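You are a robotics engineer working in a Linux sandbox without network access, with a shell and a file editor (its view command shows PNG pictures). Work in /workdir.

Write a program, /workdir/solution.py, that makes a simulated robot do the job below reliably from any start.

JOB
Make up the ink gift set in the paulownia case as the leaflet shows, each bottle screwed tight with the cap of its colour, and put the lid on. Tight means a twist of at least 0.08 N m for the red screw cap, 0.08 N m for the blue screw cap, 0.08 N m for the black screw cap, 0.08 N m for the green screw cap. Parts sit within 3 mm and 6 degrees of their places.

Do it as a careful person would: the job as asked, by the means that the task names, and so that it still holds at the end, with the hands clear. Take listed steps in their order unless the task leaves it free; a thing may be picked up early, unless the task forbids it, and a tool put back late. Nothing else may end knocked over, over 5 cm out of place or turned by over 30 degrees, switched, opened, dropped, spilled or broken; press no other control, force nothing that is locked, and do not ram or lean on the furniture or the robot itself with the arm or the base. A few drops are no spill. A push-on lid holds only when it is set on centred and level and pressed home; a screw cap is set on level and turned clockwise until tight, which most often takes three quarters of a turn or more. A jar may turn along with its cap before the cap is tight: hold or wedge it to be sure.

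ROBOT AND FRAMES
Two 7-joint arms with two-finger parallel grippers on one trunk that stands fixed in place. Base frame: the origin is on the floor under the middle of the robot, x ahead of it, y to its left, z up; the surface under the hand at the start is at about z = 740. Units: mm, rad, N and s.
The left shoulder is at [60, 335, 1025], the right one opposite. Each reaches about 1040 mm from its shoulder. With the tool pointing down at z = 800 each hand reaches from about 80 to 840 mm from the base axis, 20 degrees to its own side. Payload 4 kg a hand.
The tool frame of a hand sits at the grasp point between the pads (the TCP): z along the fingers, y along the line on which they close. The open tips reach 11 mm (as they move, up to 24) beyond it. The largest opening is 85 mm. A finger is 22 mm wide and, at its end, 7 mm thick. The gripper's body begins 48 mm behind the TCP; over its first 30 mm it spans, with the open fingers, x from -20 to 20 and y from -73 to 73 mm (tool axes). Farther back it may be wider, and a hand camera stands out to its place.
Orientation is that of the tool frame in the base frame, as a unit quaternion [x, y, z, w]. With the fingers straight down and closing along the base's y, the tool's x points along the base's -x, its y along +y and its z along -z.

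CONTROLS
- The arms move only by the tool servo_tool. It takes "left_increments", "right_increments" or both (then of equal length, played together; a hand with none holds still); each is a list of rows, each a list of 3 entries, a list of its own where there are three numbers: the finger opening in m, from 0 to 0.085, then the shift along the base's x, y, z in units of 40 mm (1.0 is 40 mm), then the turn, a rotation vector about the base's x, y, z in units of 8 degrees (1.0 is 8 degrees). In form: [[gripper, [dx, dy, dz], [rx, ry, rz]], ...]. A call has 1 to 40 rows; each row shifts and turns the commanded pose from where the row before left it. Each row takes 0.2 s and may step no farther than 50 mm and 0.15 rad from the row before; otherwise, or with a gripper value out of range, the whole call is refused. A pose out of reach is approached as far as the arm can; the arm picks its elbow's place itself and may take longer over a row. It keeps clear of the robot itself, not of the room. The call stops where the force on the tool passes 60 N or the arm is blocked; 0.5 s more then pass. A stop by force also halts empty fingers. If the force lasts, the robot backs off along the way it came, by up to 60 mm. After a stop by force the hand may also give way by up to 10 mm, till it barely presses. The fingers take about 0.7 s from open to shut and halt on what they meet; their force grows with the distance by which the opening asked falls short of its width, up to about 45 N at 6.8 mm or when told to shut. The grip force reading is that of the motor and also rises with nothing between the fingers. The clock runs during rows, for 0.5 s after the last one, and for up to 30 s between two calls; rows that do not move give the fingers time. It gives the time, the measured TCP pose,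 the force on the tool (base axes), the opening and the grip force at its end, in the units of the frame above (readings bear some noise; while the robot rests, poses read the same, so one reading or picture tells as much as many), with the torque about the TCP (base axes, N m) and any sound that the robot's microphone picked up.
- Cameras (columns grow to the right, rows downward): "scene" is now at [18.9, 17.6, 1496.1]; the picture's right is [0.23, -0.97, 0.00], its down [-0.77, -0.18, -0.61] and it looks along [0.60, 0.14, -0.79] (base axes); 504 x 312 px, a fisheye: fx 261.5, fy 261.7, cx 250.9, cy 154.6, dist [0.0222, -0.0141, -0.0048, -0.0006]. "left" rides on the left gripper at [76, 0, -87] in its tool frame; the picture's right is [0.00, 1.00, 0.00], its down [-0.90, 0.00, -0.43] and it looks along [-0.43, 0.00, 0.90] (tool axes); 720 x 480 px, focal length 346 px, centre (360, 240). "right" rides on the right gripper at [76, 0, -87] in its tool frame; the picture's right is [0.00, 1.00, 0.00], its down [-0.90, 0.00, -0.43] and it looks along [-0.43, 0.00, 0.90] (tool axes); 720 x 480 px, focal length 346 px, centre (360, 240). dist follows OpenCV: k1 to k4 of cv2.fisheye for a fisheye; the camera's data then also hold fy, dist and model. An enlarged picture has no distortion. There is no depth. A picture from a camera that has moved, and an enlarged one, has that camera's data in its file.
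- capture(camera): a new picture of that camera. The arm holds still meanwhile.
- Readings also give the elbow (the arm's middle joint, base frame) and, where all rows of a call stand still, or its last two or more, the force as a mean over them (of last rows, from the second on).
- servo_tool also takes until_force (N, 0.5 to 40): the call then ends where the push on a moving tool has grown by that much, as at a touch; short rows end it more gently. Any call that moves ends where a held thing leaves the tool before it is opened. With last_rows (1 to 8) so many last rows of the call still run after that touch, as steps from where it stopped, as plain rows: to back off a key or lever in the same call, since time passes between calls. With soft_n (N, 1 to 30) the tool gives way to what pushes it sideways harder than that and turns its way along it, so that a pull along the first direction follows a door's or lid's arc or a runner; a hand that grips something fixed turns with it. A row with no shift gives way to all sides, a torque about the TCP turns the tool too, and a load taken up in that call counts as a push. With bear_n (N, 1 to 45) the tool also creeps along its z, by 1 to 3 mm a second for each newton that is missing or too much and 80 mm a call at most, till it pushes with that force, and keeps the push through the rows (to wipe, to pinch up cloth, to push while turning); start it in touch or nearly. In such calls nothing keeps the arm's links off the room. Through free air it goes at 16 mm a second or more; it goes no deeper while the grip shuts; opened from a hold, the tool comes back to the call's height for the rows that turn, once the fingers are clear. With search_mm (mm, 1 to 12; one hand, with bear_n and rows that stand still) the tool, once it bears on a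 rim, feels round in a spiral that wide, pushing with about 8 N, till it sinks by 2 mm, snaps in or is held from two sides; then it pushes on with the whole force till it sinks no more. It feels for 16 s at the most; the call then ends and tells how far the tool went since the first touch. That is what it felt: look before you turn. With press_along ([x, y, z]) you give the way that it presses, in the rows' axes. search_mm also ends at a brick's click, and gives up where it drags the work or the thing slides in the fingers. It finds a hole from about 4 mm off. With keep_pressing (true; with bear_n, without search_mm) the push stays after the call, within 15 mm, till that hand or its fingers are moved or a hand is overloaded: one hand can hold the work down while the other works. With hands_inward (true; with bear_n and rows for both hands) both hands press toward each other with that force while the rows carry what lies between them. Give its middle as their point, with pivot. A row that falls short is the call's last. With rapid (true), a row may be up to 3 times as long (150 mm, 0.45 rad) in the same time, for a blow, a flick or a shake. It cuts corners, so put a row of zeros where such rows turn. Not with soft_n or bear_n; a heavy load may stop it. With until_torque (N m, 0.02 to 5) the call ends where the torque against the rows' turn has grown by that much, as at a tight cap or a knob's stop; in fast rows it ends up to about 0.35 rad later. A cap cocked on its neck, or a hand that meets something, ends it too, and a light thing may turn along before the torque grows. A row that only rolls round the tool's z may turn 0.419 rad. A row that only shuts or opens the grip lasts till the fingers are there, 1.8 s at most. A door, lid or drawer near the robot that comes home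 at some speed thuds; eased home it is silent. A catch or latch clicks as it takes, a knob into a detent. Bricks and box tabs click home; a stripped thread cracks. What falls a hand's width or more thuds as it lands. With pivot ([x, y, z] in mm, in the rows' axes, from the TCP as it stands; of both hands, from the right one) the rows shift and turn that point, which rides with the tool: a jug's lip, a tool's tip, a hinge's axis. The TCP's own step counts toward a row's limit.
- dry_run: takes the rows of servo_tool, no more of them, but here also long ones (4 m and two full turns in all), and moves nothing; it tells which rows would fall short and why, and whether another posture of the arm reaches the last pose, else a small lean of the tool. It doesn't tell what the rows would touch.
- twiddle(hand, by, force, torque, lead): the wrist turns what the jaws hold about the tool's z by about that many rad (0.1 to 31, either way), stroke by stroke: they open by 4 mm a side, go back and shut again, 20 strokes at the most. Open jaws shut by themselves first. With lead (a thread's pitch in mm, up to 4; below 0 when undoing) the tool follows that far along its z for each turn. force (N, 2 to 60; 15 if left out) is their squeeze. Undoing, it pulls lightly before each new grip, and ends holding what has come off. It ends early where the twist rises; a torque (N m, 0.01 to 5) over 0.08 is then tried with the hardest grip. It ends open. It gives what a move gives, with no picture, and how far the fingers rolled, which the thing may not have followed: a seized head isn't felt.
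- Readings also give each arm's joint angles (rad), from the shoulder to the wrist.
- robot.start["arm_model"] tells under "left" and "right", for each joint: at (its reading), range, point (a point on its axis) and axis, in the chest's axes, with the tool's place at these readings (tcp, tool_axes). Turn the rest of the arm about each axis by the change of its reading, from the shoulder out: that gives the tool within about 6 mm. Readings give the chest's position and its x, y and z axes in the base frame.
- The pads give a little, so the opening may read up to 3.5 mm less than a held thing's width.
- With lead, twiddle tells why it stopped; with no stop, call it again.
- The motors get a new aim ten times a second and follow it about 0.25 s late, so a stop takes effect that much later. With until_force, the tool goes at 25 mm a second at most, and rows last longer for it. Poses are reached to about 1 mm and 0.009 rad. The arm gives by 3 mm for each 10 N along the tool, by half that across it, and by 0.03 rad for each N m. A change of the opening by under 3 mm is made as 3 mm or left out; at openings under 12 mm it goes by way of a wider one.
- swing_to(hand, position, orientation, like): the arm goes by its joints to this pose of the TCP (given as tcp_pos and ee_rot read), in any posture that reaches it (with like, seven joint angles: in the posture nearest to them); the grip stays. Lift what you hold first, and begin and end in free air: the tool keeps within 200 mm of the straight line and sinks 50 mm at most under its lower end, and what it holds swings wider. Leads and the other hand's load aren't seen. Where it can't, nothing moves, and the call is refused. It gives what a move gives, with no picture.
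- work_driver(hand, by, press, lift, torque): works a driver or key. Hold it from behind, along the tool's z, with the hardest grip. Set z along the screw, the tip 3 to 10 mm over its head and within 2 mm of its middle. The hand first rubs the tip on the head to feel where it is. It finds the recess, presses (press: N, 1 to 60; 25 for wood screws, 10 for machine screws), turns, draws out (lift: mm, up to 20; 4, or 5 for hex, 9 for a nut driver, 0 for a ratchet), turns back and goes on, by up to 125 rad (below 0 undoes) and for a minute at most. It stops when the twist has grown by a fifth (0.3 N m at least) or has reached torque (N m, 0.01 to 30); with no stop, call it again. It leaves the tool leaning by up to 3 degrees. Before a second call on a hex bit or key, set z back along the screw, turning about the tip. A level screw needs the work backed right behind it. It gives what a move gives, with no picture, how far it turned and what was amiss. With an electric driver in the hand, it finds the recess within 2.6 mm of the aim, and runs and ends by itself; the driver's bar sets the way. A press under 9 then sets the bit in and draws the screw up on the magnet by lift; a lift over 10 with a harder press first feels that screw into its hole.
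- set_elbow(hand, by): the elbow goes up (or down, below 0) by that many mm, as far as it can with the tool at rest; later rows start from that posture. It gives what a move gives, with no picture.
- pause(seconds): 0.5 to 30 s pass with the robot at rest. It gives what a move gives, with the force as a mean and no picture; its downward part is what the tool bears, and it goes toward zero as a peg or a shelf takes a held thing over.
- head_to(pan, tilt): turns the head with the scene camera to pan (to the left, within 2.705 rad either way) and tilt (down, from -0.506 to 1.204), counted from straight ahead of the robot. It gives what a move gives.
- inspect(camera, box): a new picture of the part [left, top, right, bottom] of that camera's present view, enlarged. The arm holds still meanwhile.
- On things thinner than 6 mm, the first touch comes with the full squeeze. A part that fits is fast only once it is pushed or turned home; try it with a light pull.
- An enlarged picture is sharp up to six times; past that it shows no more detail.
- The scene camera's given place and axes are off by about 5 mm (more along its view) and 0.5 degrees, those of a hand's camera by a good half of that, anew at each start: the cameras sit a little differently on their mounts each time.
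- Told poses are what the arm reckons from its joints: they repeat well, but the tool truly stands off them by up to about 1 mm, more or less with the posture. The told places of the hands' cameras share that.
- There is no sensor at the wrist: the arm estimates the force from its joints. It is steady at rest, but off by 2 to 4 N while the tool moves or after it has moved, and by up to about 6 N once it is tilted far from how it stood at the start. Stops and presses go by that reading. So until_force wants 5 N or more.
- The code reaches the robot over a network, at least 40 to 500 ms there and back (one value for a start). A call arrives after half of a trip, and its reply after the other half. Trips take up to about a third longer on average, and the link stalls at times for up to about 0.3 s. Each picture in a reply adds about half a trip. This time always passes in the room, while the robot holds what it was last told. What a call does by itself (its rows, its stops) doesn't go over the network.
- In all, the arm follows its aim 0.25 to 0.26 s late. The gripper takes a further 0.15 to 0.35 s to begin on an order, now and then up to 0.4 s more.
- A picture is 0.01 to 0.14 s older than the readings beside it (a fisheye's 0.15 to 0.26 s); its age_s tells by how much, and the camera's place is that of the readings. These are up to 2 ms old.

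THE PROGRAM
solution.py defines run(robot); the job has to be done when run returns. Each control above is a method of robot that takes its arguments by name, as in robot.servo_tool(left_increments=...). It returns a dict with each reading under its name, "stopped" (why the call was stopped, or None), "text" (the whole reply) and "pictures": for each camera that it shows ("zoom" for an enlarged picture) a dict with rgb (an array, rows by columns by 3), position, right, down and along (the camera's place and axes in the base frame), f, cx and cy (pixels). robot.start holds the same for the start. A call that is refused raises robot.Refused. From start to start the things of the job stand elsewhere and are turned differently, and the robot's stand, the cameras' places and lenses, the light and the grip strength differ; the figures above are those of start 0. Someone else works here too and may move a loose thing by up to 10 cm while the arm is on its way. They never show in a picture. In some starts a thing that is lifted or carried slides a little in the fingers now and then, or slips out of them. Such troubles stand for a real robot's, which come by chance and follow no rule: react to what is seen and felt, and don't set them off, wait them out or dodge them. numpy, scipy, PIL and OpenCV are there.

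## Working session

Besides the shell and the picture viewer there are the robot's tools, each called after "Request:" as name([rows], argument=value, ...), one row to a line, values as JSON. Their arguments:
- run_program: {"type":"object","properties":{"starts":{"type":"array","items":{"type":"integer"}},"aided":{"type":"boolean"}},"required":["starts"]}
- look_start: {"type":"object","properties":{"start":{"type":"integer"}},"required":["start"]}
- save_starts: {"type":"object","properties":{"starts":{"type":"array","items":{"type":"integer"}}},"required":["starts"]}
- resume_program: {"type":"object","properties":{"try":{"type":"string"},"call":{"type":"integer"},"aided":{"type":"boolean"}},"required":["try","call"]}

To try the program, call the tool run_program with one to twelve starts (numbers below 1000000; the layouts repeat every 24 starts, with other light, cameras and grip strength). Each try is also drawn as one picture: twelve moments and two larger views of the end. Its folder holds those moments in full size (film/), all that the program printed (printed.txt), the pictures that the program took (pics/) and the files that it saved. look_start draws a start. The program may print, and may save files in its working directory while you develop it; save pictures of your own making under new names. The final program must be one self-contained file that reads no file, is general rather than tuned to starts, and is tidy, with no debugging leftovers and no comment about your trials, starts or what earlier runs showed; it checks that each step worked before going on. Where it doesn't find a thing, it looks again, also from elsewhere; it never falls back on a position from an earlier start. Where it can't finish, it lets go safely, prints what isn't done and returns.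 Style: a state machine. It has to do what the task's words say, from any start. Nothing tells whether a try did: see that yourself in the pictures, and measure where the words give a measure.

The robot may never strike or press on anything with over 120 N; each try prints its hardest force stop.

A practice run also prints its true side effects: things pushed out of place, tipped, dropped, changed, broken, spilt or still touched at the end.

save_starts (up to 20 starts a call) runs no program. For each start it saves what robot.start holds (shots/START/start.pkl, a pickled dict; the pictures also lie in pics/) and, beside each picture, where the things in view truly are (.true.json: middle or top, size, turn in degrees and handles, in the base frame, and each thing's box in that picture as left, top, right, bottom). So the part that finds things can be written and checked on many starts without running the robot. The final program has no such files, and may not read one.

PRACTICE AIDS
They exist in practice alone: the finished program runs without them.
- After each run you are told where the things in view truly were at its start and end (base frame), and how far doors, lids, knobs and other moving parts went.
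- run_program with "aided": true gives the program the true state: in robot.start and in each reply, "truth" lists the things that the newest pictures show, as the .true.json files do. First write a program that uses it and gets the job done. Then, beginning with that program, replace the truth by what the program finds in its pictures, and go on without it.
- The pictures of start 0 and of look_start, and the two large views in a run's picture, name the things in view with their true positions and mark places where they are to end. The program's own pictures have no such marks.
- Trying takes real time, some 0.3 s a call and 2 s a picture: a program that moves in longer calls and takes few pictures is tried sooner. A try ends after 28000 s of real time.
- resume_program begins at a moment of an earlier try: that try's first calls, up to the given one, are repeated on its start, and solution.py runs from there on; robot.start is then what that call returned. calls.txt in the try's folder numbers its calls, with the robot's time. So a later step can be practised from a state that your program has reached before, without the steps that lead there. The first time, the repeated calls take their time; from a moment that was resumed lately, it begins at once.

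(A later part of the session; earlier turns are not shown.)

```bash
cd /workdir; cat src/10_geometry.py src/20_things.py src/30_seeing.py
```

```text
import collections
import contextlib
import dataclasses
import enum
import functools
import itertools

import cv2
import numpy as np
from scipy.spatial import ConvexHull, cKDTree
from scipy.spatial.transform import Rotation

UP = np.array([0.0, 0.0, 1.0])
DEG = np.pi / 180


# ---------------------------------------------------------------- geometry

def frame(position=(0, 0, 0), rotvec=(0, 0, 0)):
    """A 4 x 4 pose from a position and a rotation vector."""
    pose = np.eye(4)
    pose[:3, :3] = Rotation.from_rotvec(rotvec).as_matrix()
    pose[:3, 3] = position
    return pose


def upright(x, y, z, yaw=0.0):
    return frame((x, y, z), (0, 0, yaw))


HALF_TURN = upright(0, 0, 0, np.pi)


def inverse(pose):
    out = np.eye(4)
    out[:3, :3] = pose[:3, :3].T
    out[:3, 3] = -pose[:3, :3].T @ pose[:3, 3]
    return out


def carry(pose, points):
    """Points given in the frame `pose`, expressed in its parent frame."""
    return np.asarray(points, float) @ pose[:3, :3].T + pose[:3, 3]


def shifted(pose, shift):
    return frame(shift) @ pose


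def turned(pose, rotvec, about):
    """The pose turned by a rotation vector (parent axes) about a point."""
    return frame(about) @ frame(rotvec=rotvec) @ frame(-np.asarray(about, float)) @ pose


def rotvec_of(pose):
    return Rotation.from_matrix(pose[:3, :3]).as_rotvec()


def yaw_of(pose):
    return np.arctan2(pose[1, 0] - pose[0, 1], pose[0, 0] + pose[1, 1])


def tilt_of(pose):
    return np.arccos(np.clip(pose[2, 2], -1, 1))


def wrap(angle, period=2 * np.pi):
    return (angle + period / 2) % period - period / 2


def norm(vectors):
    return np.linalg.norm(vectors, axis=-1)


def unit(vectors):
    return vectors / np.maximum(norm(vectors), 1e-9)[..., None]


def axes_from(y_axis, z_side):
    """The turn, as a pose, with that y axis and with its z axis toward that side."""
    y_axis = unit(y_axis)
    x_axis = unit(np.cross(y_axis, z_side))
    return frame(rotvec=rotvec_of(np.c_[x_axis, y_axis, np.cross(x_axis, y_axis)]))


def grid(*axes):
    """All combinations of the given values, one to a row."""
    return np.stack(np.meshgrid(*axes, indexing="ij"), -1).reshape(-1, len(axes))


def spread(reach, step):
    """Values from -reach to reach that include zero."""
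    count = int(np.ceil(reach / step))
    return np.linspace(-reach, reach, 2 * count + 1)


class Shape:
    """A rigid thing: boxes and upright cylinders that fill it, and points on its edges."""

    def __init__(self):
        self.boxes, self.cylinders, self.flanks = [], [], []
        self.points, self.tangents = np.zeros((0, 3)), np.zeros((0, 3))

    def _add(self, points, tangents):
        self.points = np.vstack([self.points, points])
        self.tangents = np.vstack([self.tangents, np.broadcast_to(tangents, points.shape)])
        return self

    def line(self, start, end, count):
        start, end = np.array(start, float), np.array(end, float)
        along = (np.arange(count)[:, None] + 0.5) / count
        return self._add(start + along * (end - start), unit(end - start))

    def rectangle(self, xs, ys, z, counts):
        for y in ys:
            self.line((xs[0], y, z), (xs[1], y, z), counts[0])
        for x in xs:
            self.line((x, ys[0], z), (x, ys[1], z), counts[1])
        return self

    def posts(self, xs, ys, zs, count):
        for x, y in itertools.product(xs, ys):
            self.line((x, y, zs[0]), (x, y, zs[1]), count)
        return self

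    def ring(self, radius, z, count, x=0.0, y=0.0):
        angle = np.arange(count) * 2 * np.pi / count
        cos, sin, zero = np.cos(angle), np.sin(angle), np.zeros(count)
        return self._add(np.c_[x + radius * cos, y + radius * sin, zero + z], np.c_[-sin, cos, zero])

    def box(self, xs, ys, zs, counts=None):
        """A solid box; with counts, also its twelve edges."""
        self.boxes.append(np.sort(np.array([xs, ys, zs], float)).T)
        if counts:
            for z in zs:
                self.rectangle(xs, ys, z, counts)
            self.posts(xs, ys, zs, counts[2])
        return self

    def cylinder(self, radius, zs, count=0):
        """A solid cylinder on the z axis; with count, also the outline of its flanks."""
        self.cylinders.append((radius, *zs))
        if count:
            self.flanks.append((radius, np.linspace(*zs, 2 * count + 1)[1::2]))
        return self

    def edges(self, eye):
        """Edge points and their tangents that the shape itself doesn't hide from the eye."""
        points, tangents = [self.points], [self.tangents]
        for radius, heights in self.flanks:
            half = np.arccos(min(1.0, radius / max(norm(eye[:2]), 1e-6)))
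            for angle in np.arctan2(eye[1], eye[0]) + np.array([-half, half]):
                points.append(grid([radius * np.cos(angle)], [radius * np.sin(angle)], heights))
                tangents.append(np.tile(UP, (len(heights), 1)))
        points, tangents = np.vstack(points), np.vstack(tangents)
        seen = ~self.hides(points, eye, -0.05)
        return points[seen], tangents[seen]

    def hides(self, points, eye, margin):
        """Which lines of sight from the eye to the points cross the shape grown by margin."""
        ray = eye - points
        ray = np.where(np.abs(ray) < 1e-9, 1e-9, ray)
        hidden = np.zeros(len(points), bool)
        for low, high in self.boxes:
            a, b = (low - margin - points) / ray, (high + margin - points) / ray
            enter, leave = np.minimum(a, b).max(1), np.maximum(a, b).min(1)
            hidden |= np.maximum(enter, 0) < np.minimum(leave, 1)
        for radius, low, high in self.cylinders:
            a, b = ((z - points[:, 2]) / ray[:, 2] for z in (low - margin, high + margin))
            square = (ray[:, :2] ** 2).sum(1)
            middle = -(points[:, :2] * ray[:, :2]).sum(1) / square
            room = middle ** 2 - ((points[:, :2] ** 2).sum(1) - (radius + margin) ** 2) / square
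            half = np.sqrt(np.maximum(room, 0))
            enter = np.maximum(np.minimum(a, b), middle - half)
            leave = np.minimum(np.maximum(a, b), middle + half)
            hidden |= np.maximum(enter, 0) < np.minimum(leave, 1)
        return hidden

    def distance(self, points):
        """The signed distance of points from the shape."""
        excess = [np.maximum(low - points, points - high) for low, high in self.boxes]
        excess += [np.stack([norm(points[..., :2]) - radius,
                             np.maximum(low - points[..., 2], points[..., 2] - high)], -1)
                   for radius, low, high in self.cylinders]
        return np.min([norm(np.maximum(e, 0)) + np.minimum(e.max(-1), 0) for e in excess], 0)

    def hull(self):
        """Points that span the shape: the corners of its boxes and rings on its cylinders."""
        rings = Shape()
        for radius, *heights in self.cylinders:
            for height in heights:
                rings.ring(radius, height, 16)
        return np.vstack([rings.points, *(grid(*box.T) for box in self.boxes)])

    def filling(self, step):
        """The hull, and points all through the boxes that are at most a step apart."""
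        return np.vstack([self.hull(), *(grid(*(spread(size / 2, step) for size in box[1] - box[0])) + box.mean(0)
                                         for box in self.boxes)])

    def middle(self):
        hull = self.hull()
        return (hull.min(0) + hull.max(0)) / 2


# ---------------------------------------------------------------- the things (mm)
# Each has its origin in the middle of its foot and its length along x.

TABLE = 740.0
FLOOR, LEDGE, RIM = 5.0, 28.0, 36.0
CELL_Y, LONG_GROOVE_Y, BED_Y = -20.0, 4.5, 24.5
CELLS = (-98.0, -49.0, 0.0, 49.0, 98.0)
GROOVES = (-73.5, -24.5, 24.5, 73.5)
PEN_AXIS = 4.0
PALE, WALNUT = ("pale wood", "shaded pale wood", "white"), ("walnut", "shaded walnut")


def both(half, middle=0.0):
    return (middle - half, middle + half)


def case_shape(dividers=0):
    """The case with so many short dividers in it; they show best where it stands lengthwise."""
    shape = Shape().box(both(130), both(52), (0, FLOOR)).rectangle(both(130), both(52), 0, (20, 8))
    shape.rectangle(both(130), both(52), LEDGE, (30, 14)).posts(both(130), both(52), (0, LEDGE), 4)
    shape.rectangle(both(125), both(47), RIM, (30, 14)).rectangle(both(120), both(42), RIM, (30, 14))
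    for sign in (-1, 1):
        for length, width, height in ((125, 47, RIM), (130, 52, LEDGE)):
            shape.box(both(length), (sign * 42, sign * width), (0, height))
            shape.box((sign * 120, sign * length), both(width), (0, height))
    shape.posts(both(120), both(2.8, LONG_GROOVE_Y), (12, RIM), 4)
    for groove, cell in zip(GROOVES, CELLS):
        shape.posts(both(2.8, groove), [-42], (12, RIM), 3).ring(8.9, FLOOR, 16, cell, -16)
    for groove in GROOVES[:dividers]:
        xs, ys = both(2.5, groove), both(22, CELL_Y)
        shape.box(xs, ys, (FLOOR, FLOOR + 30)).rectangle(xs, ys, FLOOR + 30, (0, 8))
    return shape


def case_ends():
    """The edges that tell where the case stands lengthwise."""
    return Shape().box(both(130), both(52), (0, LEDGE), (0, 7, 10)).box(both(125), both(47), (0, RIM))


def divider_shape(half, count, grooves=()):
    shape = Shape().box(both(half), both(2.5), (0, 30)).posts(both(half), both(2.5), (2, 30), 12)
    shape.rectangle(both(half), both(2.5), 30, (count, 3)).rectangle(both(half - 2), both(2.5), 0, (count, 0))
    for groove in grooves:
        shape.posts(both(2.8, groove), [-2.5], (0, 30), 4)
    return shape


def bed_shape():
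    shape = Shape().box(both(119), both(16.5), (0, 12))
    shape.rectangle(both(119), both(16.5), 0, (20, 4)).posts(both(119), both(16.5), (0, 24), 4)
    shape.rectangle((-8, 22), both(16.5), 12, (6, 0)).posts((-8, 22), both(16.5), (12, 24), 2)
    for sign, gap in ((-1, -8), (1, 22)):
        shape.rectangle((gap, sign * 119), both(16.5), 24, (16, 8))
        shape.rectangle((gap, sign * 82), both(6.5), 24, (10, 3))
        shape.box((gap, sign * 119), both(16.5), (0, 24))
    return shape


def rest_shape():
    shape = Shape().box(both(60), both(16), (0, 5)).rectangle(both(48), both(16), 5, (20, 0))
    for along, across in itertools.product((-1, 1), repeat=2):
        xs, ys = (along * 48, along * 60), (across * 5.7, across * 16)
        shape.box(xs, ys, (0, 18)).rectangle(xs, ys, 18, (3, 3))
    return shape.posts(both(60), both(16), (0, 18), 3)


def bottle_shape():
    body, shoulder = both(21.3), both(17.7)
    shape = Shape().box(body, body, (1.3, 31.8), (10, 10, 4)).box(shoulder, shoulder, (0, 35.2))
    return shape.rectangle(shoulder, shoulder, 35.2, (10, 10)).ring(8.4, 50, 36).cylinder(10, (35, 49.9))


def cup_shape():
    shape = Shape().ring(20.9, 47.8, 36).ring(18.5, 47.8, 36).ring(21, 36, 24).ring(21, 40.3, 24)
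    return shape.ring(19.5, 1.8, 24).cylinder(21, (8, 47.5), 8).cylinder(18, (0, 8))


def leaflet_shape():
    """Its foot as a solid, and lines over all of its leaning face."""
    shape = Shape().box(both(210), (0, 30), (0, 40))
    for height in range(0, 280, 20):
        shape.line((-215, 0.5 * height, height), (215, 0.5 * height, height), 30)
    return shape


def lid_shape():
    shape = Shape().box(both(130), both(52), (0, 38), (30, 14, 5))
    return shape.box(both(45), both(8), (38, 52), (16, 4, 3))


@dataclasses.dataclass(eq=False)
class Kind:
    """What a sort of thing looks like and how it is handled."""

    shape: Shape
    sides: int = 2            # yaws in a full turn at which its outline is the same; 0 if round
    width: float = 0.0        # between the pads
    tips: float = 0.0         # height of the finger tips over its foot in a grip
    spots: tuple = (0.0,)     # where along its length it may be gripped
    entry: float = 31.0       # height over its place at which it meets the case
    drop: float = 0.0         # height over its place at which the fingers have no more room
    waist: tuple = (0, 0, 15)  # where it is gripped when it has fallen over, leaving room for the other hand

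    def depth(self):
        return self.shape.hull()[:, 2].max() - self.tips

    def yaws(self):
        return np.arange(0, 360 / self.sides, 3 * self.sides) * DEG if self.sides else np.zeros(1)


CASE, CASE_ENDS = Kind(case_shape()), case_ends()
LEAFLET = Kind(leaflet_shape())
RACK = Kind(Shape().box(both(131.5), both(46), (0, 17), (30, 12, 3)))
REST = Kind(rest_shape())
LONG_DIVIDER = Kind(divider_shape(122, 44, GROOVES), width=5, tips=14, waist=(49, 0, 15))
SHORT_DIVIDER = Kind(divider_shape(24, 28), width=5, tips=14)
BED = Kind(bed_shape(), width=33, tips=16, spots=(-22, 36), drop=16, waist=(40, 0, 12))
PEN = Kind(Shape().box(both(79), both(4), (0, 8)), width=7, tips=-4, spots=(7,), entry=17, drop=9)
BOTTLE = Kind(bottle_shape(), sides=4, width=20, tips=36.5)
CAP = Kind(Shape().ring(12.1, 15.8, 48).ring(12.4, 0, 32).ring(10, 0, 48).cylinder(12.4, (0, 15.5), 4),
           sides=0, width=25, tips=3, entry=12, drop=6, waist=(0, 0, -2))
CUP = Kind(cup_shape(), sides=0, width=42, tips=34)
LID = Kind(lid_shape(), width=16, tips=40, entry=8)
DIVIDERS = (LONG_DIVIDER, SHORT_DIVIDER)
UPSIDE_DOWN = frame((0, 0, 30), (0, np.pi, 0))  # leaves a divider the same


@dataclasses.dataclass(eq=False)
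class Thing:
    name: str
    kind: Kind
    colours: tuple
    place: np.ndarray = None  # where it belongs, in the frame of the case
    pose: np.ndarray = None   # where it was last seen
    packed: bool = False

    @property
    def shape(self):
        return self.kind.shape

    @property
    def position(self):
        return self.pose[:3, 3]


def parts_in_order():
    """The parts in the order of the leaflet."""
    inks = [("red", "wine"), ("blue",), ("black",), ("green",)]
    return [
        Thing("long divider", LONG_DIVIDER, WALNUT, upright(0, LONG_GROOVE_Y, FLOOR)),
        *(Thing(f"short divider {number}", SHORT_DIVIDER, WALNUT, upright(x, CELL_Y, FLOOR, 90 * DEG))
          for number, x in enumerate(GROOVES, 1)),
        Thing("pen bed", BED, ("wine", "red"), upright(0, BED_Y, FLOOR)),
        Thing("pen", PEN, (), upright(0, BED_Y, FLOOR + 18)),
        *(Thing(f"{ink[0]} bottle", BOTTLE, ink, upright(x, CELL_Y, FLOOR)) for ink, x in zip(inks, CELLS)),
        *(Thing(f"{ink[0]} cap", CAP, ink, upright(x, CELL_Y, FLOOR + 38.5)) for ink, x in zip(inks, CELLS)),
        Thing("cup", CUP, ("white",), upright(CELLS[-1], CELL_Y, FLOOR)),
        Thing("lid", LID, PALE, upright(0, 0, LEDGE)),
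    ]


def finger_reach(opening):
    """How far the finger tips stand beyond the TCP."""
    return float(np.interp(opening, (0, 12, 25, 43, 60, 85), (23.8, 24.1, 23.6, 21.8, 18.7, 11.0)))


def gripper_shape(opening):
    """The gripper in the tool frame."""
    shape, half, tip = Shape(), opening / 2, finger_reach(opening)
    for sign in (-1, 1):
        shape.box(both(11), (sign * half, sign * (half + 7)), (tip - 7, tip))
        shape.box(both(11), (sign * half, sign * (half + 13.5)), (tip - 40, tip - 6))
        shape.box(both(15), (sign * half / 2, sign * (half + 33)), (tip - 55, tip - 40))
        shape.box(both(14), (0, sign * (half / 2 + 50)), (tip - 95, tip - 55))
        shape.box(both(19), (0, sign * (half / 2 + 30)), (tip - 72, tip - 45))
    return shape.box(both(20), both(42), (-90, -48))


def hand_shape(opening):
    """The gripper with its camera and the wrist."""
    return gripper_shape(opening).box((45, 105), both(50), (-135, -80)).cylinder(46, (-350, -75))


# ---------------------------------------------------------------- seeing edges

DIRECTIONS = 8
TRIALS = 60000


def slack(shift, degrees):
    """How far a pose may be off: along three axes and about them."""
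    return np.r_[np.broadcast_to(shift, 3), np.broadcast_to(degrees, 3) * DEG]


def change(amounts):
    return frame(amounts[:3], amounts[3:])


class View:
    """A picture, the place of its camera, and what may stand in its way as (shape, pose)."""

    def __init__(self, picture, camera_error, hiders):
        axes = np.c_[picture["right"], picture["down"], picture["along"]]
        self.told = frame(picture["position"], rotvec_of(axes))
        self.pose = self.told @ camera_error
        self.focal, self.centre = picture["f"], np.array([picture["cx"], picture["cy"]]) - 0.5
        self.image = cv2.GaussianBlur(np.asarray(picture["rgb"], np.float32), (0, 0), 0.7)
        self.hiders = list(hiders)

    @property
    def eye(self):
        return self.pose[:3, 3]

    def project(self, points, camera=None):
        ahead = carry(inverse(self.pose if camera is None else camera), points)
        return self.centre + self.focal * ahead[..., :2] / np.maximum(ahead[..., 2:], 1.0)

    def sample(self, pixels):
        return cv2.remap(self.image, pixels.astype(np.float32), None, cv2.INTER_CUBIC,
                         borderMode=cv2.BORDER_REPLICATE)

    def shows(self, points, others=(), margin=1.0):
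        """Which points lie in the picture with nothing known in front of them."""
        pixels = self.project(points)
        shown = ((pixels > 4) & (pixels < np.array(self.image.shape[1::-1]) - 5)).all(1)
        for shape, pose in [*self.hiders, *others]:
            back = inverse(pose)
            shown[shown] = ~shape.hides(carry(back, points[shown]), carry(back, self.eye), margin)
        return shown

    def outline(self, shape, pose, others):
        """The shape's edge points in view, their pixels, and the directions across the edges."""
        points, tangents = shape.edges(carry(inverse(pose), self.eye))
        shown = self.shows(carry(pose, points), others)
        points, tangents = points[shown], tangents[shown]
        pixels = self.project(carry(pose, points))
        along = unit(self.project(carry(pose, points + 0.1 * tangents)) - pixels)
        return points, pixels, along[:, ::-1] * (1, -1)

    def edge_maps(self):
        """For each direction, how clearly an edge runs across it at each pixel, from 0 to 1."""
        light = cv2.GaussianBlur(self.image.mean(2), (0, 0), 3) + 25
        slopes = [cv2.Sobel(self.image, cv2.CV_32F, *order, scale=1 / 8) for order in ((1, 0), (0, 1))]
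        xx, xy, yy = (np.einsum("ijk,ijk->ij", a, b) / light ** 2
                      for a, b in itertools.combinations_with_replacement(slopes, 2))
        maps = []
        for angle in np.arange(DIRECTIONS) * 2 * np.pi / DIRECTIONS:
            across = (xx - yy) * float(np.cos(angle)) + 2 * xy * float(np.sin(angle))
            strength = np.sqrt(np.maximum(cv2.GaussianBlur(across, (0, 0), 1.0), 0))
            maps.append(strength / (strength + 0.08))
        return np.pad(np.stack(maps)[:, 1:-1, 1:-1], ((0, 0), (1, 1), (1, 1)))

    def edginess(self, pixels, normals):
        direction = np.rint(np.arctan2(normals[:, 1], normals[:, 0]) / np.pi * DIRECTIONS).astype(int)
        spots = np.clip(np.rint(pixels), 0, np.array(self.image.shape[1::-1]) - 1).astype(np.int32)
        return self.edge_maps[direction % DIRECTIONS, spots[..., 1], spots[..., 0]]


class Match:
    """The edges found in one view within `reach` pixels of those of a shape."""

    def __init__(self, view, shape, pose, reach, others=()):
        self.view = view
        self.grain = max(1.0, 0.55 * view.focal / norm(pose[:3, 3] - view.eye))
        self.points, self.pixels, self.normals = view.outline(shape, pose, others)
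        self.found = np.zeros(len(self.points), bool)
        if not len(self.points):
            return
        steps = spread(reach + 1, 0.5)
        lines = self.pixels[:, None] + steps[:, None] * self.normals[:, None]
        along = self.normals[:, None, ::-1] * (1, -1)
        profile = np.mean([view.sample(lines + side * along) for side in range(-2, 3)], 0)
        slope = norm(profile[:, 2:] - profile[:, :-2]) / (profile.mean((1, 2))[:, None] + 25)
        before, middle, after = slope[:, :-2], slope[:, 1:-1], slope[:, 2:]
        peak = (middle >= before) & (middle > after) & (middle > 0.035)
        merit = peak * np.sqrt(middle) * np.exp(-(steps[2:-2] / reach) ** 2)
        offset = steps[2:-2] + 0.25 * (after - before) / np.maximum(2 * middle - before - after, 1e-6)
        self.found = peak.any(1)
        offset = np.take_along_axis(offset, merit.argmax(1)[:, None], 1)
        self.pixels = self.pixels + self.found[:, None] * offset * self.normals

    def errors(self, pose, camera=None):
        """How far the edges are off, in pixels or, where those are finer, in half millimetres."""
        off = self.view.project(carry(pose, self.points), camera) - self.pixels
        return (off * self.normals).sum(1)[self.found] / self.grain


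def settle(errors, guess):
    """Least squares that discounts outliers. Each unknown is expected within -1 and 1."""
    same = np.eye(len(guess))
    for _ in range(3):
        error = errors(guess)
        slope = np.stack([errors(guess + step) - error for step in 1e-3 * same]) / 1e-3
        weighed = slope / (1 + (error / 0.6) ** 2)
        guess = guess - np.linalg.solve(weighed @ slope.T + 4 * same, weighed @ error + 4 * guess)
    return guess


def borne_out(matches, pose):
    """The share of the edges in view that the pictures show at this pose."""
    agreement = sum(np.exp(-match.errors(pose) ** 4).sum() for match in matches)
    return agreement / max(sum(len(match.points) for match in matches), 12)


def rough_fits(shape, placed, views, others):
    """Tries poses all over the slack; yields the best few that differ, as shares of the slack."""
    outlines = [view.outline(shape, placed(np.zeros(6)), others) for view in views]
    drifts = [np.stack([view.project(carry(placed(step), points))
                        - view.project(carry(placed(-step), points)) for step in np.eye(6) / 2])
              for view, (points, _, _) in zip(views, outlines)]
    drift = np.concatenate(drifts, 1).reshape(6, -1)
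    squares, ways = np.linalg.eigh(2 * drift @ drift.T / max(drift.shape[1], 1))
    sweeps, spans = np.sqrt(np.abs(squares)), np.abs(ways).sum(0)
    step = 1.5
    while np.prod(2 * (sweeps * spans // step) + 1) > TRIALS:
        step *= 1.05
    spots = grid(*[np.arange(-count, count + 1) for count in sweeps * spans // step]) * step
    trials = spots / np.maximum(sweeps, 1e-9) @ ways.T
    spots, trials = (values[np.abs(trials).max(1) < 1.05] for values in (spots, trials))
    merit = sum(view.edginess(pixels[::2] + np.tensordot(trials, drift[:, ::2], 1), normals[::2]).sum(1)
                for view, (_, pixels, normals), drift in zip(views, outlines, drifts))
    merit = (merit + 1e-6) * (1 - 0.03 * norm(trials) ** 2)
    worthwhile = 0.8 * merit.max()
    for _ in range(5):
        best = merit.argmax()
        if merit[best] > worthwhile:
            yield trials[best]
        merit[norm(spots - spots[best]) < max(4, 1.8 * step)] = 0


def fit(shape, pose, views, play, pivot=None, others=()):
    """Lays the shape's edges on those in the views, moving it within `play` in the pivot's axes.

    Gives the pose and the share of its edges in view that the pictures bear out.
    """
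    pivot = pose if pivot is None else pivot
    offset = inverse(pivot) @ pose

    def placed(shares):
        return pivot @ change(shares * play) @ offset

    def errors(shares):
        moved = placed(shares)
        return np.concatenate([match.errors(moved) for match in matches])

    results = []
    for shares in rough_fits(shape, placed, views, others):
        for reach in (4, 3, 2, 2):
            matches = [Match(view, shape, placed(shares), reach, others) for view in views]
            shares = settle(errors, shares)
        results.append((placed(shares), borne_out(matches, placed(shares))))
    return max(results, key=lambda result: result[1])


def weight_of(shape, pose, share, views, others):
    """How many more of the edges in view speak for a fitted pose than against it."""
    return (2 * share - 1) * sum(len(view.outline(shape, pose, others)[0]) for view in views)


def register(view, shape, pose, others):
    """Corrects the place of a view's camera by a thing whose pose is known."""
    seen, share = fit(shape, pose, [view], slack((3, 3, 1.5), 0.15), others=others)
    trace("note", "register", inverse(pose) @ seen, float(share))
    view.pose = pose @ inverse(seen) @ view.pose


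def calibrate(views, case):
    """Finds how a camera sits on its mount, and the case, from views of it from several sides."""
    shape, mount, stand = CASE.shape, slack(7, 0.7), slack((30, 30, 0.1), (0.01, 0.01, 4))
    fits = [fit(shape, case, [view], slack((20, 20, 8), (0.5, 0.5, 2))) for view in views]
    matches = [Match(view, shape, pose, 2) for view, (pose, _) in zip(views, fits)]

    def errors(shares):
        error, moved = change(shares[:6] * mount), case @ change(shares[6:] * stand)
        return np.concatenate([match.errors(moved, match.view.told @ error) for match in matches])

    best = np.zeros(12)
    for leniency in (10, 3, 1):
        best = settle(lambda shares: errors(shares) / leniency, best)
    share = (np.abs(errors(best)) < 1).sum() / max(sum(len(match.points) for match in matches), 100)
    return change(best[:6] * mount), case @ change(best[6:] * stand), share
```

```bash
cd /workdir; cat src/35_colours.py src/37_marks.py src/40_scene.py
```

```text
# ---------------------------------------------------------------- seeing colours
# A tone is red over green, blue over green and brightness: logarithms, counted from the table's.

COLOURS = {  # typical tone, its scatter
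    "table": ((0.0, 0.0, -0.05), (0.06, 0.06, 0.3)),
    "black": ((0.1, -0.14, -0.75), (0.08, 0.08, 0.4)),
    "white": ((0.11, -0.15, 0.4), (0.06, 0.06, 0.35)),
    "red": ((1.1, -0.17, -0.05), (0.35, 0.09, 0.45)),
    "green": ((-0.4, -0.62, -0.2), (0.25, 0.2, 0.45)),
    "blue": ((-0.15, 0.42, -0.15), (0.25, 0.17, 0.45)),
    "wine": ((0.95, 0.09, -0.65), (0.25, 0.09, 0.35)),
    "pale wood": ((0.23, -0.32, 0.55), (0.07, 0.08, 0.4)),
    "shaded pale wood": ((0.27, -0.39, -0.25), (0.05, 0.07, 0.35)),
    "beech": ((0.39, -0.48, 0.25), (0.07, 0.1, 0.35)),
    "walnut": ((0.48, -0.43, -0.3), (0.09, 0.09, 0.38)),
    "shaded walnut": ((0.49, -0.55, -0.9), (0.09, 0.16, 0.3)),
}
TABLE_X, TABLE_Y = (200.0, 980.0), (-700.0, 720.0)


def disc(radius):
    return cv2.getStructuringElement(cv2.MORPH_ELLIPSE, (2 * radius + 1,) * 2)


def tones(colours):
    logs = np.log(np.maximum(colours, 0) + 8)
    return np.stack([logs[..., 0] - logs[..., 1], logs[..., 2] - logs[..., 1], logs.mean(-1)], -1)


def table_tone(view):
    """The table is the bluest of what fills much of the picture."""
    points = grid(np.arange(*TABLE_X, 12), np.arange(*TABLE_Y, 12), [TABLE])
    pixels = np.vstack([view.project(points[view.shows(points)]), view.centre])
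    tone = tones(view.sample(pixels[None])[0])
    blueness = tone[:, 1] - tone[:, 0]
    return np.median(tone[blueness > np.percentile(blueness, 85) - 0.2], 0)


def likeness(view, pixels):
    """For each colour, how surely the pixels are of it."""
    tone = tones(view.sample(pixels)) - table_tone(view)
    odds = {name: (1 + (((tone - typical) / scatter) ** 2).sum(-1) / 6) ** -5
            for name, (typical, scatter) in COLOURS.items()}
    total = sum(odds.values()) + 1e-3
    return {name: (odd / total).astype(np.float32) for name, odd in odds.items()}


class TableMap:
    """The colours of one view, laid out on the table as seen from above."""

    STEP = 2.5

    def __init__(self, view):
        self.view = view
        axes = np.arange(*TABLE_X, self.STEP), np.arange(*TABLE_Y, self.STEP)
        points = grid(*axes, [TABLE])
        self.points = points.reshape(*map(len, axes), 3)
        self.shown = view.shows(points).reshape(self.points.shape[:2])
        self.colours = {name: layer * self.shown
                        for name, layer in likeness(view, view.project(self.points)).items()}

    def patches(self, colours, known):
        """How surely each spot has one of the colours and shows none of the known things."""
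        own = sum(self.colours[colour] for colour in colours)
        patchy = own > 0.1
        own[patchy] *= self.view.shows(self.points[patchy], known, margin=3)
        return own

    def behind(self, layer, points):
        """A layer's values where the lines of sight through the points meet the table."""
        eye = self.view.eye
        spots = eye[:2] + (points[..., :2] - eye[:2]) * (eye[2] - TABLE) / np.maximum(eye[2] - points[..., 2:], 1)
        cells = (spots - self.points[0, 0, :2]) / self.STEP
        return cv2.remap(layer, np.float32(cells[..., 1]), np.float32(cells[..., 0]), cv2.INTER_LINEAR)

    def stencils(self, hull, place, yaws):
        """For each yaw, weights for the inside of a thing's outline and for a band around it."""
        eye = self.view.eye - place
        hulls = np.stack([carry(upright(0, 0, 0, yaw), hull) for yaw in yaws])
        outlines = (eye + (hulls - eye) * eye[2] / (eye[2] - hulls[..., 2:]))[..., 1::-1] / self.STEP
        half = int(np.abs(outlines).max()) + 5
        stencils = []
        for outline in outlines:
            inside = np.zeros((2 * half + 1,) * 2, np.uint8)
            cv2.fillConvexPoly(inside, cv2.convexHull(np.rint(outline + half).astype(np.int32)), 1)
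            near, far = (cv2.dilate(inside, disc(radius)) for radius in (1, 4))
            stencils.append([np.float32(mask / mask.sum()) for mask in (inside, far - near)])
        return stencils, half

    def search(self, hull, colours, yaws, known):
        """Where patches of the colours, other than the known ones, have the outline of the hull.

        Gives (merit, pose), the best first.
        """
        own = self.patches(colours, known)
        layers = own, (self.colours["table"] + 1 - own) / 2
        patches = cv2.morphologyEx(np.uint8(own > 0.4), cv2.MORPH_CLOSE, disc(2))
        _, _, boxes, middles = cv2.connectedComponentsWithStats(patches)
        least = 0.3 * cv2.contourArea(cv2.convexHull(np.float32(hull[:, :2] / self.STEP)))
        finds = []
        for (column, row, width, height, area), middle in zip(boxes[1:], middles[1:].astype(int)):
            if area < least:
                continue
            stencils, half = self.stencils(hull, self.points[middle[1], middle[0]], yaws)
            window = np.s_[row:row + height + 2 * half, column:column + width + 2 * half]
            inside, around = (np.pad(layer, half)[window] for layer in layers)
            merits = np.stack([cv2.matchTemplate(inside, inner, cv2.TM_CCORR)
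                               * cv2.matchTemplate(around, outer, cv2.TM_CCORR) for inner, outer in stencils])
            places = self.points[row:row + height, column:column + width]
            for _ in range(2):
                turn, down, right = best = np.unravel_index(merits.argmax(), merits.shape)
                finds.append((merits[best], upright(*places[down, right], yaws[turn])))
                merits[:, norm(places - places[down, right]) < np.ptp(hull[:, 1])] = 0
        return sorted((find for find in finds if find[0] > 0.1), key=lambda find: -find[0])


class Silhouette:
    """Judges any pose of a thing by how its outline covers patches of its colours, and spares the table."""

    def __init__(self, shape, colours, maps, known):
        self.maps, self.middle, self.random = maps, shape.middle(), np.random.default_rng(0)
        self.gains = [table_map.patches(colours, known) - 0.7 * table_map.colours["table"] for table_map in maps]
        hull = ConvexHull(shape.hull() - self.middle)
        corners = hull.points[hull.simplices]
        areas = np.cumsum(norm(np.cross(corners[:, 1] - corners[:, 0], corners[:, 2] - corners[:, 0])))
        faces = np.searchsorted(areas, (np.arange(200) + 0.5) / 200 * areas[-1])
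        self.points = np.einsum("ij,ijk->ik", self.random.dirichlet((1, 1, 1), len(faces)), corners[faces])
        self.normals = hull.equations[faces, :3]

    def merits(self, places, turns):
        """Near 1 for each view that a pose fits. Places are of the middle, and get lifted out of the table."""
        offsets = self.points @ turns.inv().as_matrix()
        places[:, 2] = np.maximum(places[:, 2], TABLE - offsets[..., 2].min(1))
        merits = -(places[:, 2] - TABLE) / 1000
        for table_map, gain in zip(self.maps, self.gains):
            facing = np.abs(turns.apply(unit(table_map.view.eye - places), inverse=True) @ self.normals.T)
            merits += 2 * (facing * (table_map.behind(gain, places[:, None] + offsets) - 0.1)).mean(1)
        return merits

    def seeds(self, near, radius, count):
        """Places on the lines of sight to the patches around a point."""
        places = []
        for table_map, gain in zip(self.maps, self.gains):
            spots = table_map.points[(gain > 0.4) & (norm(table_map.points[..., :2] - near[:2]) < radius)]
            if len(spots):
                spots = self.random.choice(spots, count // len(self.maps))
                rays = table_map.view.eye - spots
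                places.append(spots + rays / rays[:, 2:] * self.random.uniform(-10, 50, (len(spots), 1)))
        return np.vstack([near, *places])

    def best_poses(self, near, radius):
        """Climbs to the best pose around a point. Gives it, and those tipped over that look alike, with merits."""
        places = self.seeds(near, radius, 12000)
        angles = self.random.uniform(-np.pi, np.pi, (len(places), 3))
        sizes = np.ptp(self.points, axis=0)
        turns = Rotation.from_euler("ZYX", angles * (1, min(0.5, 20 / sizes[0]), 1))
        levers = np.sqrt(sizes @ sizes - sizes ** 2) / 2
        merits = self.merits(places, turns)
        for step, climbers in zip(np.geomspace(8, 0.5, 30), np.geomspace(300, 10, 30).astype(int)):
            parents = np.repeat(np.argsort(-merits)[:climbers], 1500 // climbers).reshape(-1, 1500 // climbers)
            moves = self.random.normal(0, step, (*parents.shape, 6)) * self.random.integers(0, 2, (*parents.shape, 6))
            moves[:, 0] = 0
            places = (places[parents] + moves[..., :3]).reshape(-1, 3)
            turns = turns[parents.ravel()] * Rotation.from_rotvec(moves[..., 3:].reshape(-1, 3) / levers)
            merits = self.merits(places, turns).reshape(parents.shape)
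            best = merits.argmax(1) + np.arange(len(parents)) * parents.shape[1]
            places, turns, merits = places[best], turns[best], merits.max(1)
        tips = Rotation.create_group("O")
        places, turns = np.tile(places[merits.argmax()], (len(tips), 1)), turns[merits.argmax()] * tips
        merits, poses = self.merits(places, turns), {}
        for index in np.argsort(-merits):
            pose = frame(places[index], turns[index].as_rotvec()) @ frame(-self.middle)
            poses.setdefault(tuple(np.rint(tips[index].apply(UP))), (pose, merits[index]))
        return [(pose, merit) for pose, merit in poses.values() if merit > max(0.1, 0.6 * merits.max())]


def glint_fit(view, pose, play):
    """Lays the glass pen's pattern of glints on the picture. Gives the pose and how well it fits."""
    step = 0.5
    along, across = np.meshgrid(spread(90, step), spread(8, step))
    radius = np.interp(along, (-79, -77, 20, 21, 52, 53, 62, 80), (-1, 2, 4, -1, -1, 3.5, 4, -0.1))
    glinting = np.abs(across) <= radius
    pattern = np.float32(glinting / glinting.sum() - ~glinting / (~glinting).sum())
    shifts = spread(round(play[0]), step), spread(round(play[1]), step)
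    strip = np.meshgrid(spread(90 + shifts[0][-1], step), spread(8 + shifts[1][-1], step), [PEN_AXIS])
    results = []
    for yaw in spread(play[5], 0.6 * DEG):
        trial = pose @ upright(0, 0, 0, yaw)
        points = carry(trial, np.concatenate(strip, -1))
        light = tones(view.sample(view.project(points)))[..., 2]
        glints = np.clip(cv2.morphologyEx(light, cv2.MORPH_TOPHAT, np.ones((1, 9))) / 0.15, 0, 1) ** 2
        shown = view.shows(points.reshape(-1, 3)).reshape(light.shape)
        merits = cv2.matchTemplate(np.float32(np.where(shown, glints - 0.12, 0)), pattern, cv2.TM_CCORR)
        _, merit, _, (x, y) = cv2.minMaxLoc(merits)
        results.append((trial @ frame((shifts[0][x], shifts[1][y], 0)), merit))
    return max(results, key=lambda result: result[1])


# ---------------------------------------------------------------- telling front from back

def groove_evidence(view, pose):
    """Above zero where the long divider's front shows its grooves."""
    edginess = []
    for aside in (0, 12):
        lines = Shape()
        for groove in GROOVES:
            lines.posts(both(2.8, groove + aside), [-2.5], (2, 28), 8)
        _, pixels, normals = view.outline(lines, pose, ())
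        edginess.append(view.edginess(pixels, normals).sum() / max(len(pixels), 1))
    return edginess[0] - edginess[1] - 0.1


def label_evidence(view, pose):
    """Above zero where the bottle's front shows its label."""
    points = carry(pose, grid(spread(13, 1), [-21.6], np.arange(10, 25)))
    colours = likeness(view, view.project(points)[None])
    shown = view.shows(points)
    return sum(colours[name] for name in PALE)[0, shown].sum() / max(shown.sum(), 40) - 0.18


def brand_evidence(view, pose):
    """Above zero where the lid's brand mark is on its right, so that it reads from the front."""
    busy = []
    for middle in (85, -85):
        points = carry(pose, np.concatenate(np.meshgrid(middle + spread(32, 1), spread(36, 1), [38]), -1))
        light = tones(view.sample(view.project(points)))[..., 2]
        strokes = cv2.morphologyEx(light, cv2.MORPH_BLACKHAT, np.ones((1, 7)))
        busy.append(strokes.ravel()[view.shows(points.reshape(-1, 3))].sum())
    return (busy[0] - busy[1]) / (sum(busy) + 1e-6)


def front_evidence(view, kind, pose):
    """Above zero where the thing's front faces the camera, or where it has no front."""
    test = {LONG_DIVIDER: groove_evidence, BOTTLE: label_evidence}.get(kind)
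    return test(view, pose) if test else 1.0


# ---------------------------------------------------------------- the scene

def level_slack(shift, degrees):
    """The slack of a thing that stands on its foot."""
    return slack((shift, shift, 0.8), (0.1, 0.1, degrees))


class Scene:
    """What is known of the things on the table."""

    def __init__(self):
        self.case = Thing("case", CASE, PALE)
        self.rack = Thing("divider rack", RACK, ("beech", *WALNUT))
        self.rest = Thing("pen rest", REST, WALNUT)
        self.leaflet = Thing("leaflet", LEAFLET, PALE)
        self.parts = parts_in_order()
        self.things = [self.case, self.rack, self.rest, self.leaflet, *self.parts]

    def others(self, *left_out):
        """The things whose places are known. Packed short dividers count as part of the case."""
        return [thing for thing in self.things if thing.pose is not None and thing not in left_out
                and not (thing.packed and thing.kind is SHORT_DIVIDER)]

    def solids(self, *left_out):
        return [(thing.shape, thing.pose) for thing in self.others(*left_out)]

    def of_kind(self, *kinds):
        return [thing for kind in kinds for thing in self.things if thing.kind is kind]

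    def move_case(self, pose):
        """Notes where the case now stands, with all that is packed in it."""
        self.case.pose = upright(*pose[:2, 3], TABLE, yaw_of(pose))
        for part in self.packed():
            part.pose = self.case.pose @ part.place

    def packed(self):
        return [part for part in self.parts if part.packed]

    def pack(self, part):
        part.packed = True
        self.case.kind = Kind(case_shape(sum(short.packed for short in self.of_kind(SHORT_DIVIDER))))
        self.case.colours = tuple({*self.case.colours, *part.colours})
        self.move_case(self.case.pose)

    def alike(self, thing, how=any):
        """The other things of whose colours this one has any, or all, as solids."""
        return [(other.shape, other.pose) for other in self.things if other is not thing and other.pose is not None
                and how(colour in thing.colours for colour in other.colours)]

    def candidates(self, thing, maps):
        """Places where the colours and the outline suggest the thing, as (view, merit, pose)."""
        return [(table_map.view, merit, pose) for table_map in maps for merit, pose
                in table_map.search(thing.shape.hull(), thing.colours, thing.kind.yaws(), self.alike(thing))[:3]]

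    def locate(self, thing, maps):
        """Looks for a thing that stands on the table. Notes where, and tells whether it is there."""
        play = level_slack(9, 3 * thing.kind.sides)
        finds = []
        for view, merit, rough in self.candidates(thing, maps):
            for yaw in np.arange(0, 90, 22.5 if thing.kind is BOTTLE else 90) * DEG:
                pose, share = fit(thing.shape, rough @ upright(0, 0, 0, yaw), [view], play,
                                  others=self.solids(thing))
                finds.append((merit * share ** 3, merit, share, pose))
        trace("locate", thing, sorted(finds, key=lambda find: -find[0]))
        finds = [find for find in finds if find[1] * find[2] > 0.12 and find[2] > 0.48]
        if finds:
            thing.pose = max(finds, key=lambda find: find[0])[3]
        return bool(finds)

    def locate_case(self, maps):
        """Looks for the case after it was moved, with all that is packed in it."""
        former = self.case.pose
        for part in self.packed():
            part.pose = None
        found = self.locate(self.case, maps)
        self.move_case(min((self.case.pose, self.case.pose @ HALF_TURN),
                           key=lambda pose: abs(yaw_of(inverse(former) @ pose))))
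        return found

    def spot(self, thing, maps):
        """Looks anywhere for a patch that could be the thing, however it lies."""
        poses = Silhouette(thing.shape, thing.colours, maps, self.alike(thing, all)).best_poses(self.case.position, 650)
        trace("note", "spot", *[float(merit) for _, merit in poses], *[pose for pose, _ in poses[:1]])
        if poses:
            thing.pose = poses[0][0]
        return bool(poses)

    def examine(self, thing, maps):
        """Finds how a thing lies, near where it is expected, from views of it from several sides."""
        shape, others, views = thing.shape, self.solids(thing), [table_map.view for table_map in maps]
        sizes = np.ptp(shape.hull(), axis=0)
        play = slack(4, np.minimum(8 / np.sqrt(sizes @ sizes - sizes ** 2) / DEG, 12))
        known, best, most = self.alike(thing, all), None, 0
        for _ in range(4):
            rough = Silhouette(shape, thing.colours, maps, known).best_poses(thing.position, 220)
            for pose, _ in rough:
                for _ in range(2):
                    pose, share = fit(shape, pose, views, play, pose @ frame(shape.middle()), others)
                weight = weight_of(shape, pose, share, views, others)
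                trace("examine", thing, views, pose, share, weight, others)
                if weight > most:
                    best, most, sure = pose, weight, share > 0.75
            if not rough or most and sure:
                break
            known.append((shape, rough[0][0]))
        if most:
            thing.pose = best @ UPSIDE_DOWN if thing.kind in DIVIDERS and best[2, 2] < 0 else best
        return most > 0

    def refine(self, thing, view, play, guess=None):
        """Measures a thing anew near where it is expected. Tells whether it is there."""
        guess = thing.pose if guess is None else guess
        pose, share = fit(thing.shape, guess, [view], play, others=self.solids(thing))
        trace("refine", thing, view, guess, pose, share, self.solids(thing))
        if share > 0.6:
            thing.pose = pose
        return share > 0.6

    def survey(self, maps):
        """Finds what stands on the table, the large things first. Gives those that it found."""
        found = [thing for thing in self.of_kind(LID, RACK, BED, REST)
                 if not thing.packed and self.locate(thing, maps)]
        if self.rack in found:
            found += self.fill_rack([table_map.view for table_map in maps])
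        self.find_leaflet(maps)
        return found + [thing for thing in self.of_kind(BOTTLE, CUP, CAP)
                        if not thing.packed and self.locate(thing, maps)]

    def find_leaflet(self, maps):
        """It stands behind the case; elsewhere the floor along the table's edges looks like its foot."""
        finds = [find for find in self.candidates(self.leaflet, maps)
                 if norm(find[2][:3, 3] - self.case.position - (350, 0, 0)) < 400]
        if finds:
            pose = max(finds, key=lambda find: find[1])[2]
            self.leaflet.pose = pose if pose[0, 1] > 0 else pose @ HALF_TURN

    def orient(self, thing, views):
        """Settles which way round a nearly symmetric thing stands."""
        others, fits = self.solids(thing), []
        for turn in (np.eye(4), HALF_TURN):
            pose, share = fit(thing.shape, thing.pose @ turn, views, level_slack(1.5, 1), others=others)
            fits.append((pose, weight_of(thing.shape, pose, share, views, others)))
        trace("orient", thing, fits)
        thing.pose = max(fits, key=lambda result: result[1])[0]

    def fill_rack(self, views):
        """Notes the dividers that stand in the slots of the rack, and gives them."""
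        slots = [frame((0, 30, 8)), *(upright(x, -14, 8, 90 * DEG) for x in (-90, -30, 30, 90))]
        waiting = [(part, slot) for part, slot in zip(self.of_kind(*DIVIDERS), slots) if not part.packed]

        def share(part, pose):
            return fit(part.shape, pose, views, level_slack(3, 1), others=[(RACK.shape, self.rack.pose)])[1]

        self.rack.pose = max((self.rack.pose, self.rack.pose @ HALF_TURN),
                             key=lambda rack: sum(share(part, rack @ slot) for part, slot in waiting))
        for part, slot in waiting:
            part.pose = self.rack.pose @ slot
        trace("note", "slots", *[float(share(part, part.pose)) for part, _ in waiting])
        return [part for part, _ in waiting]
```

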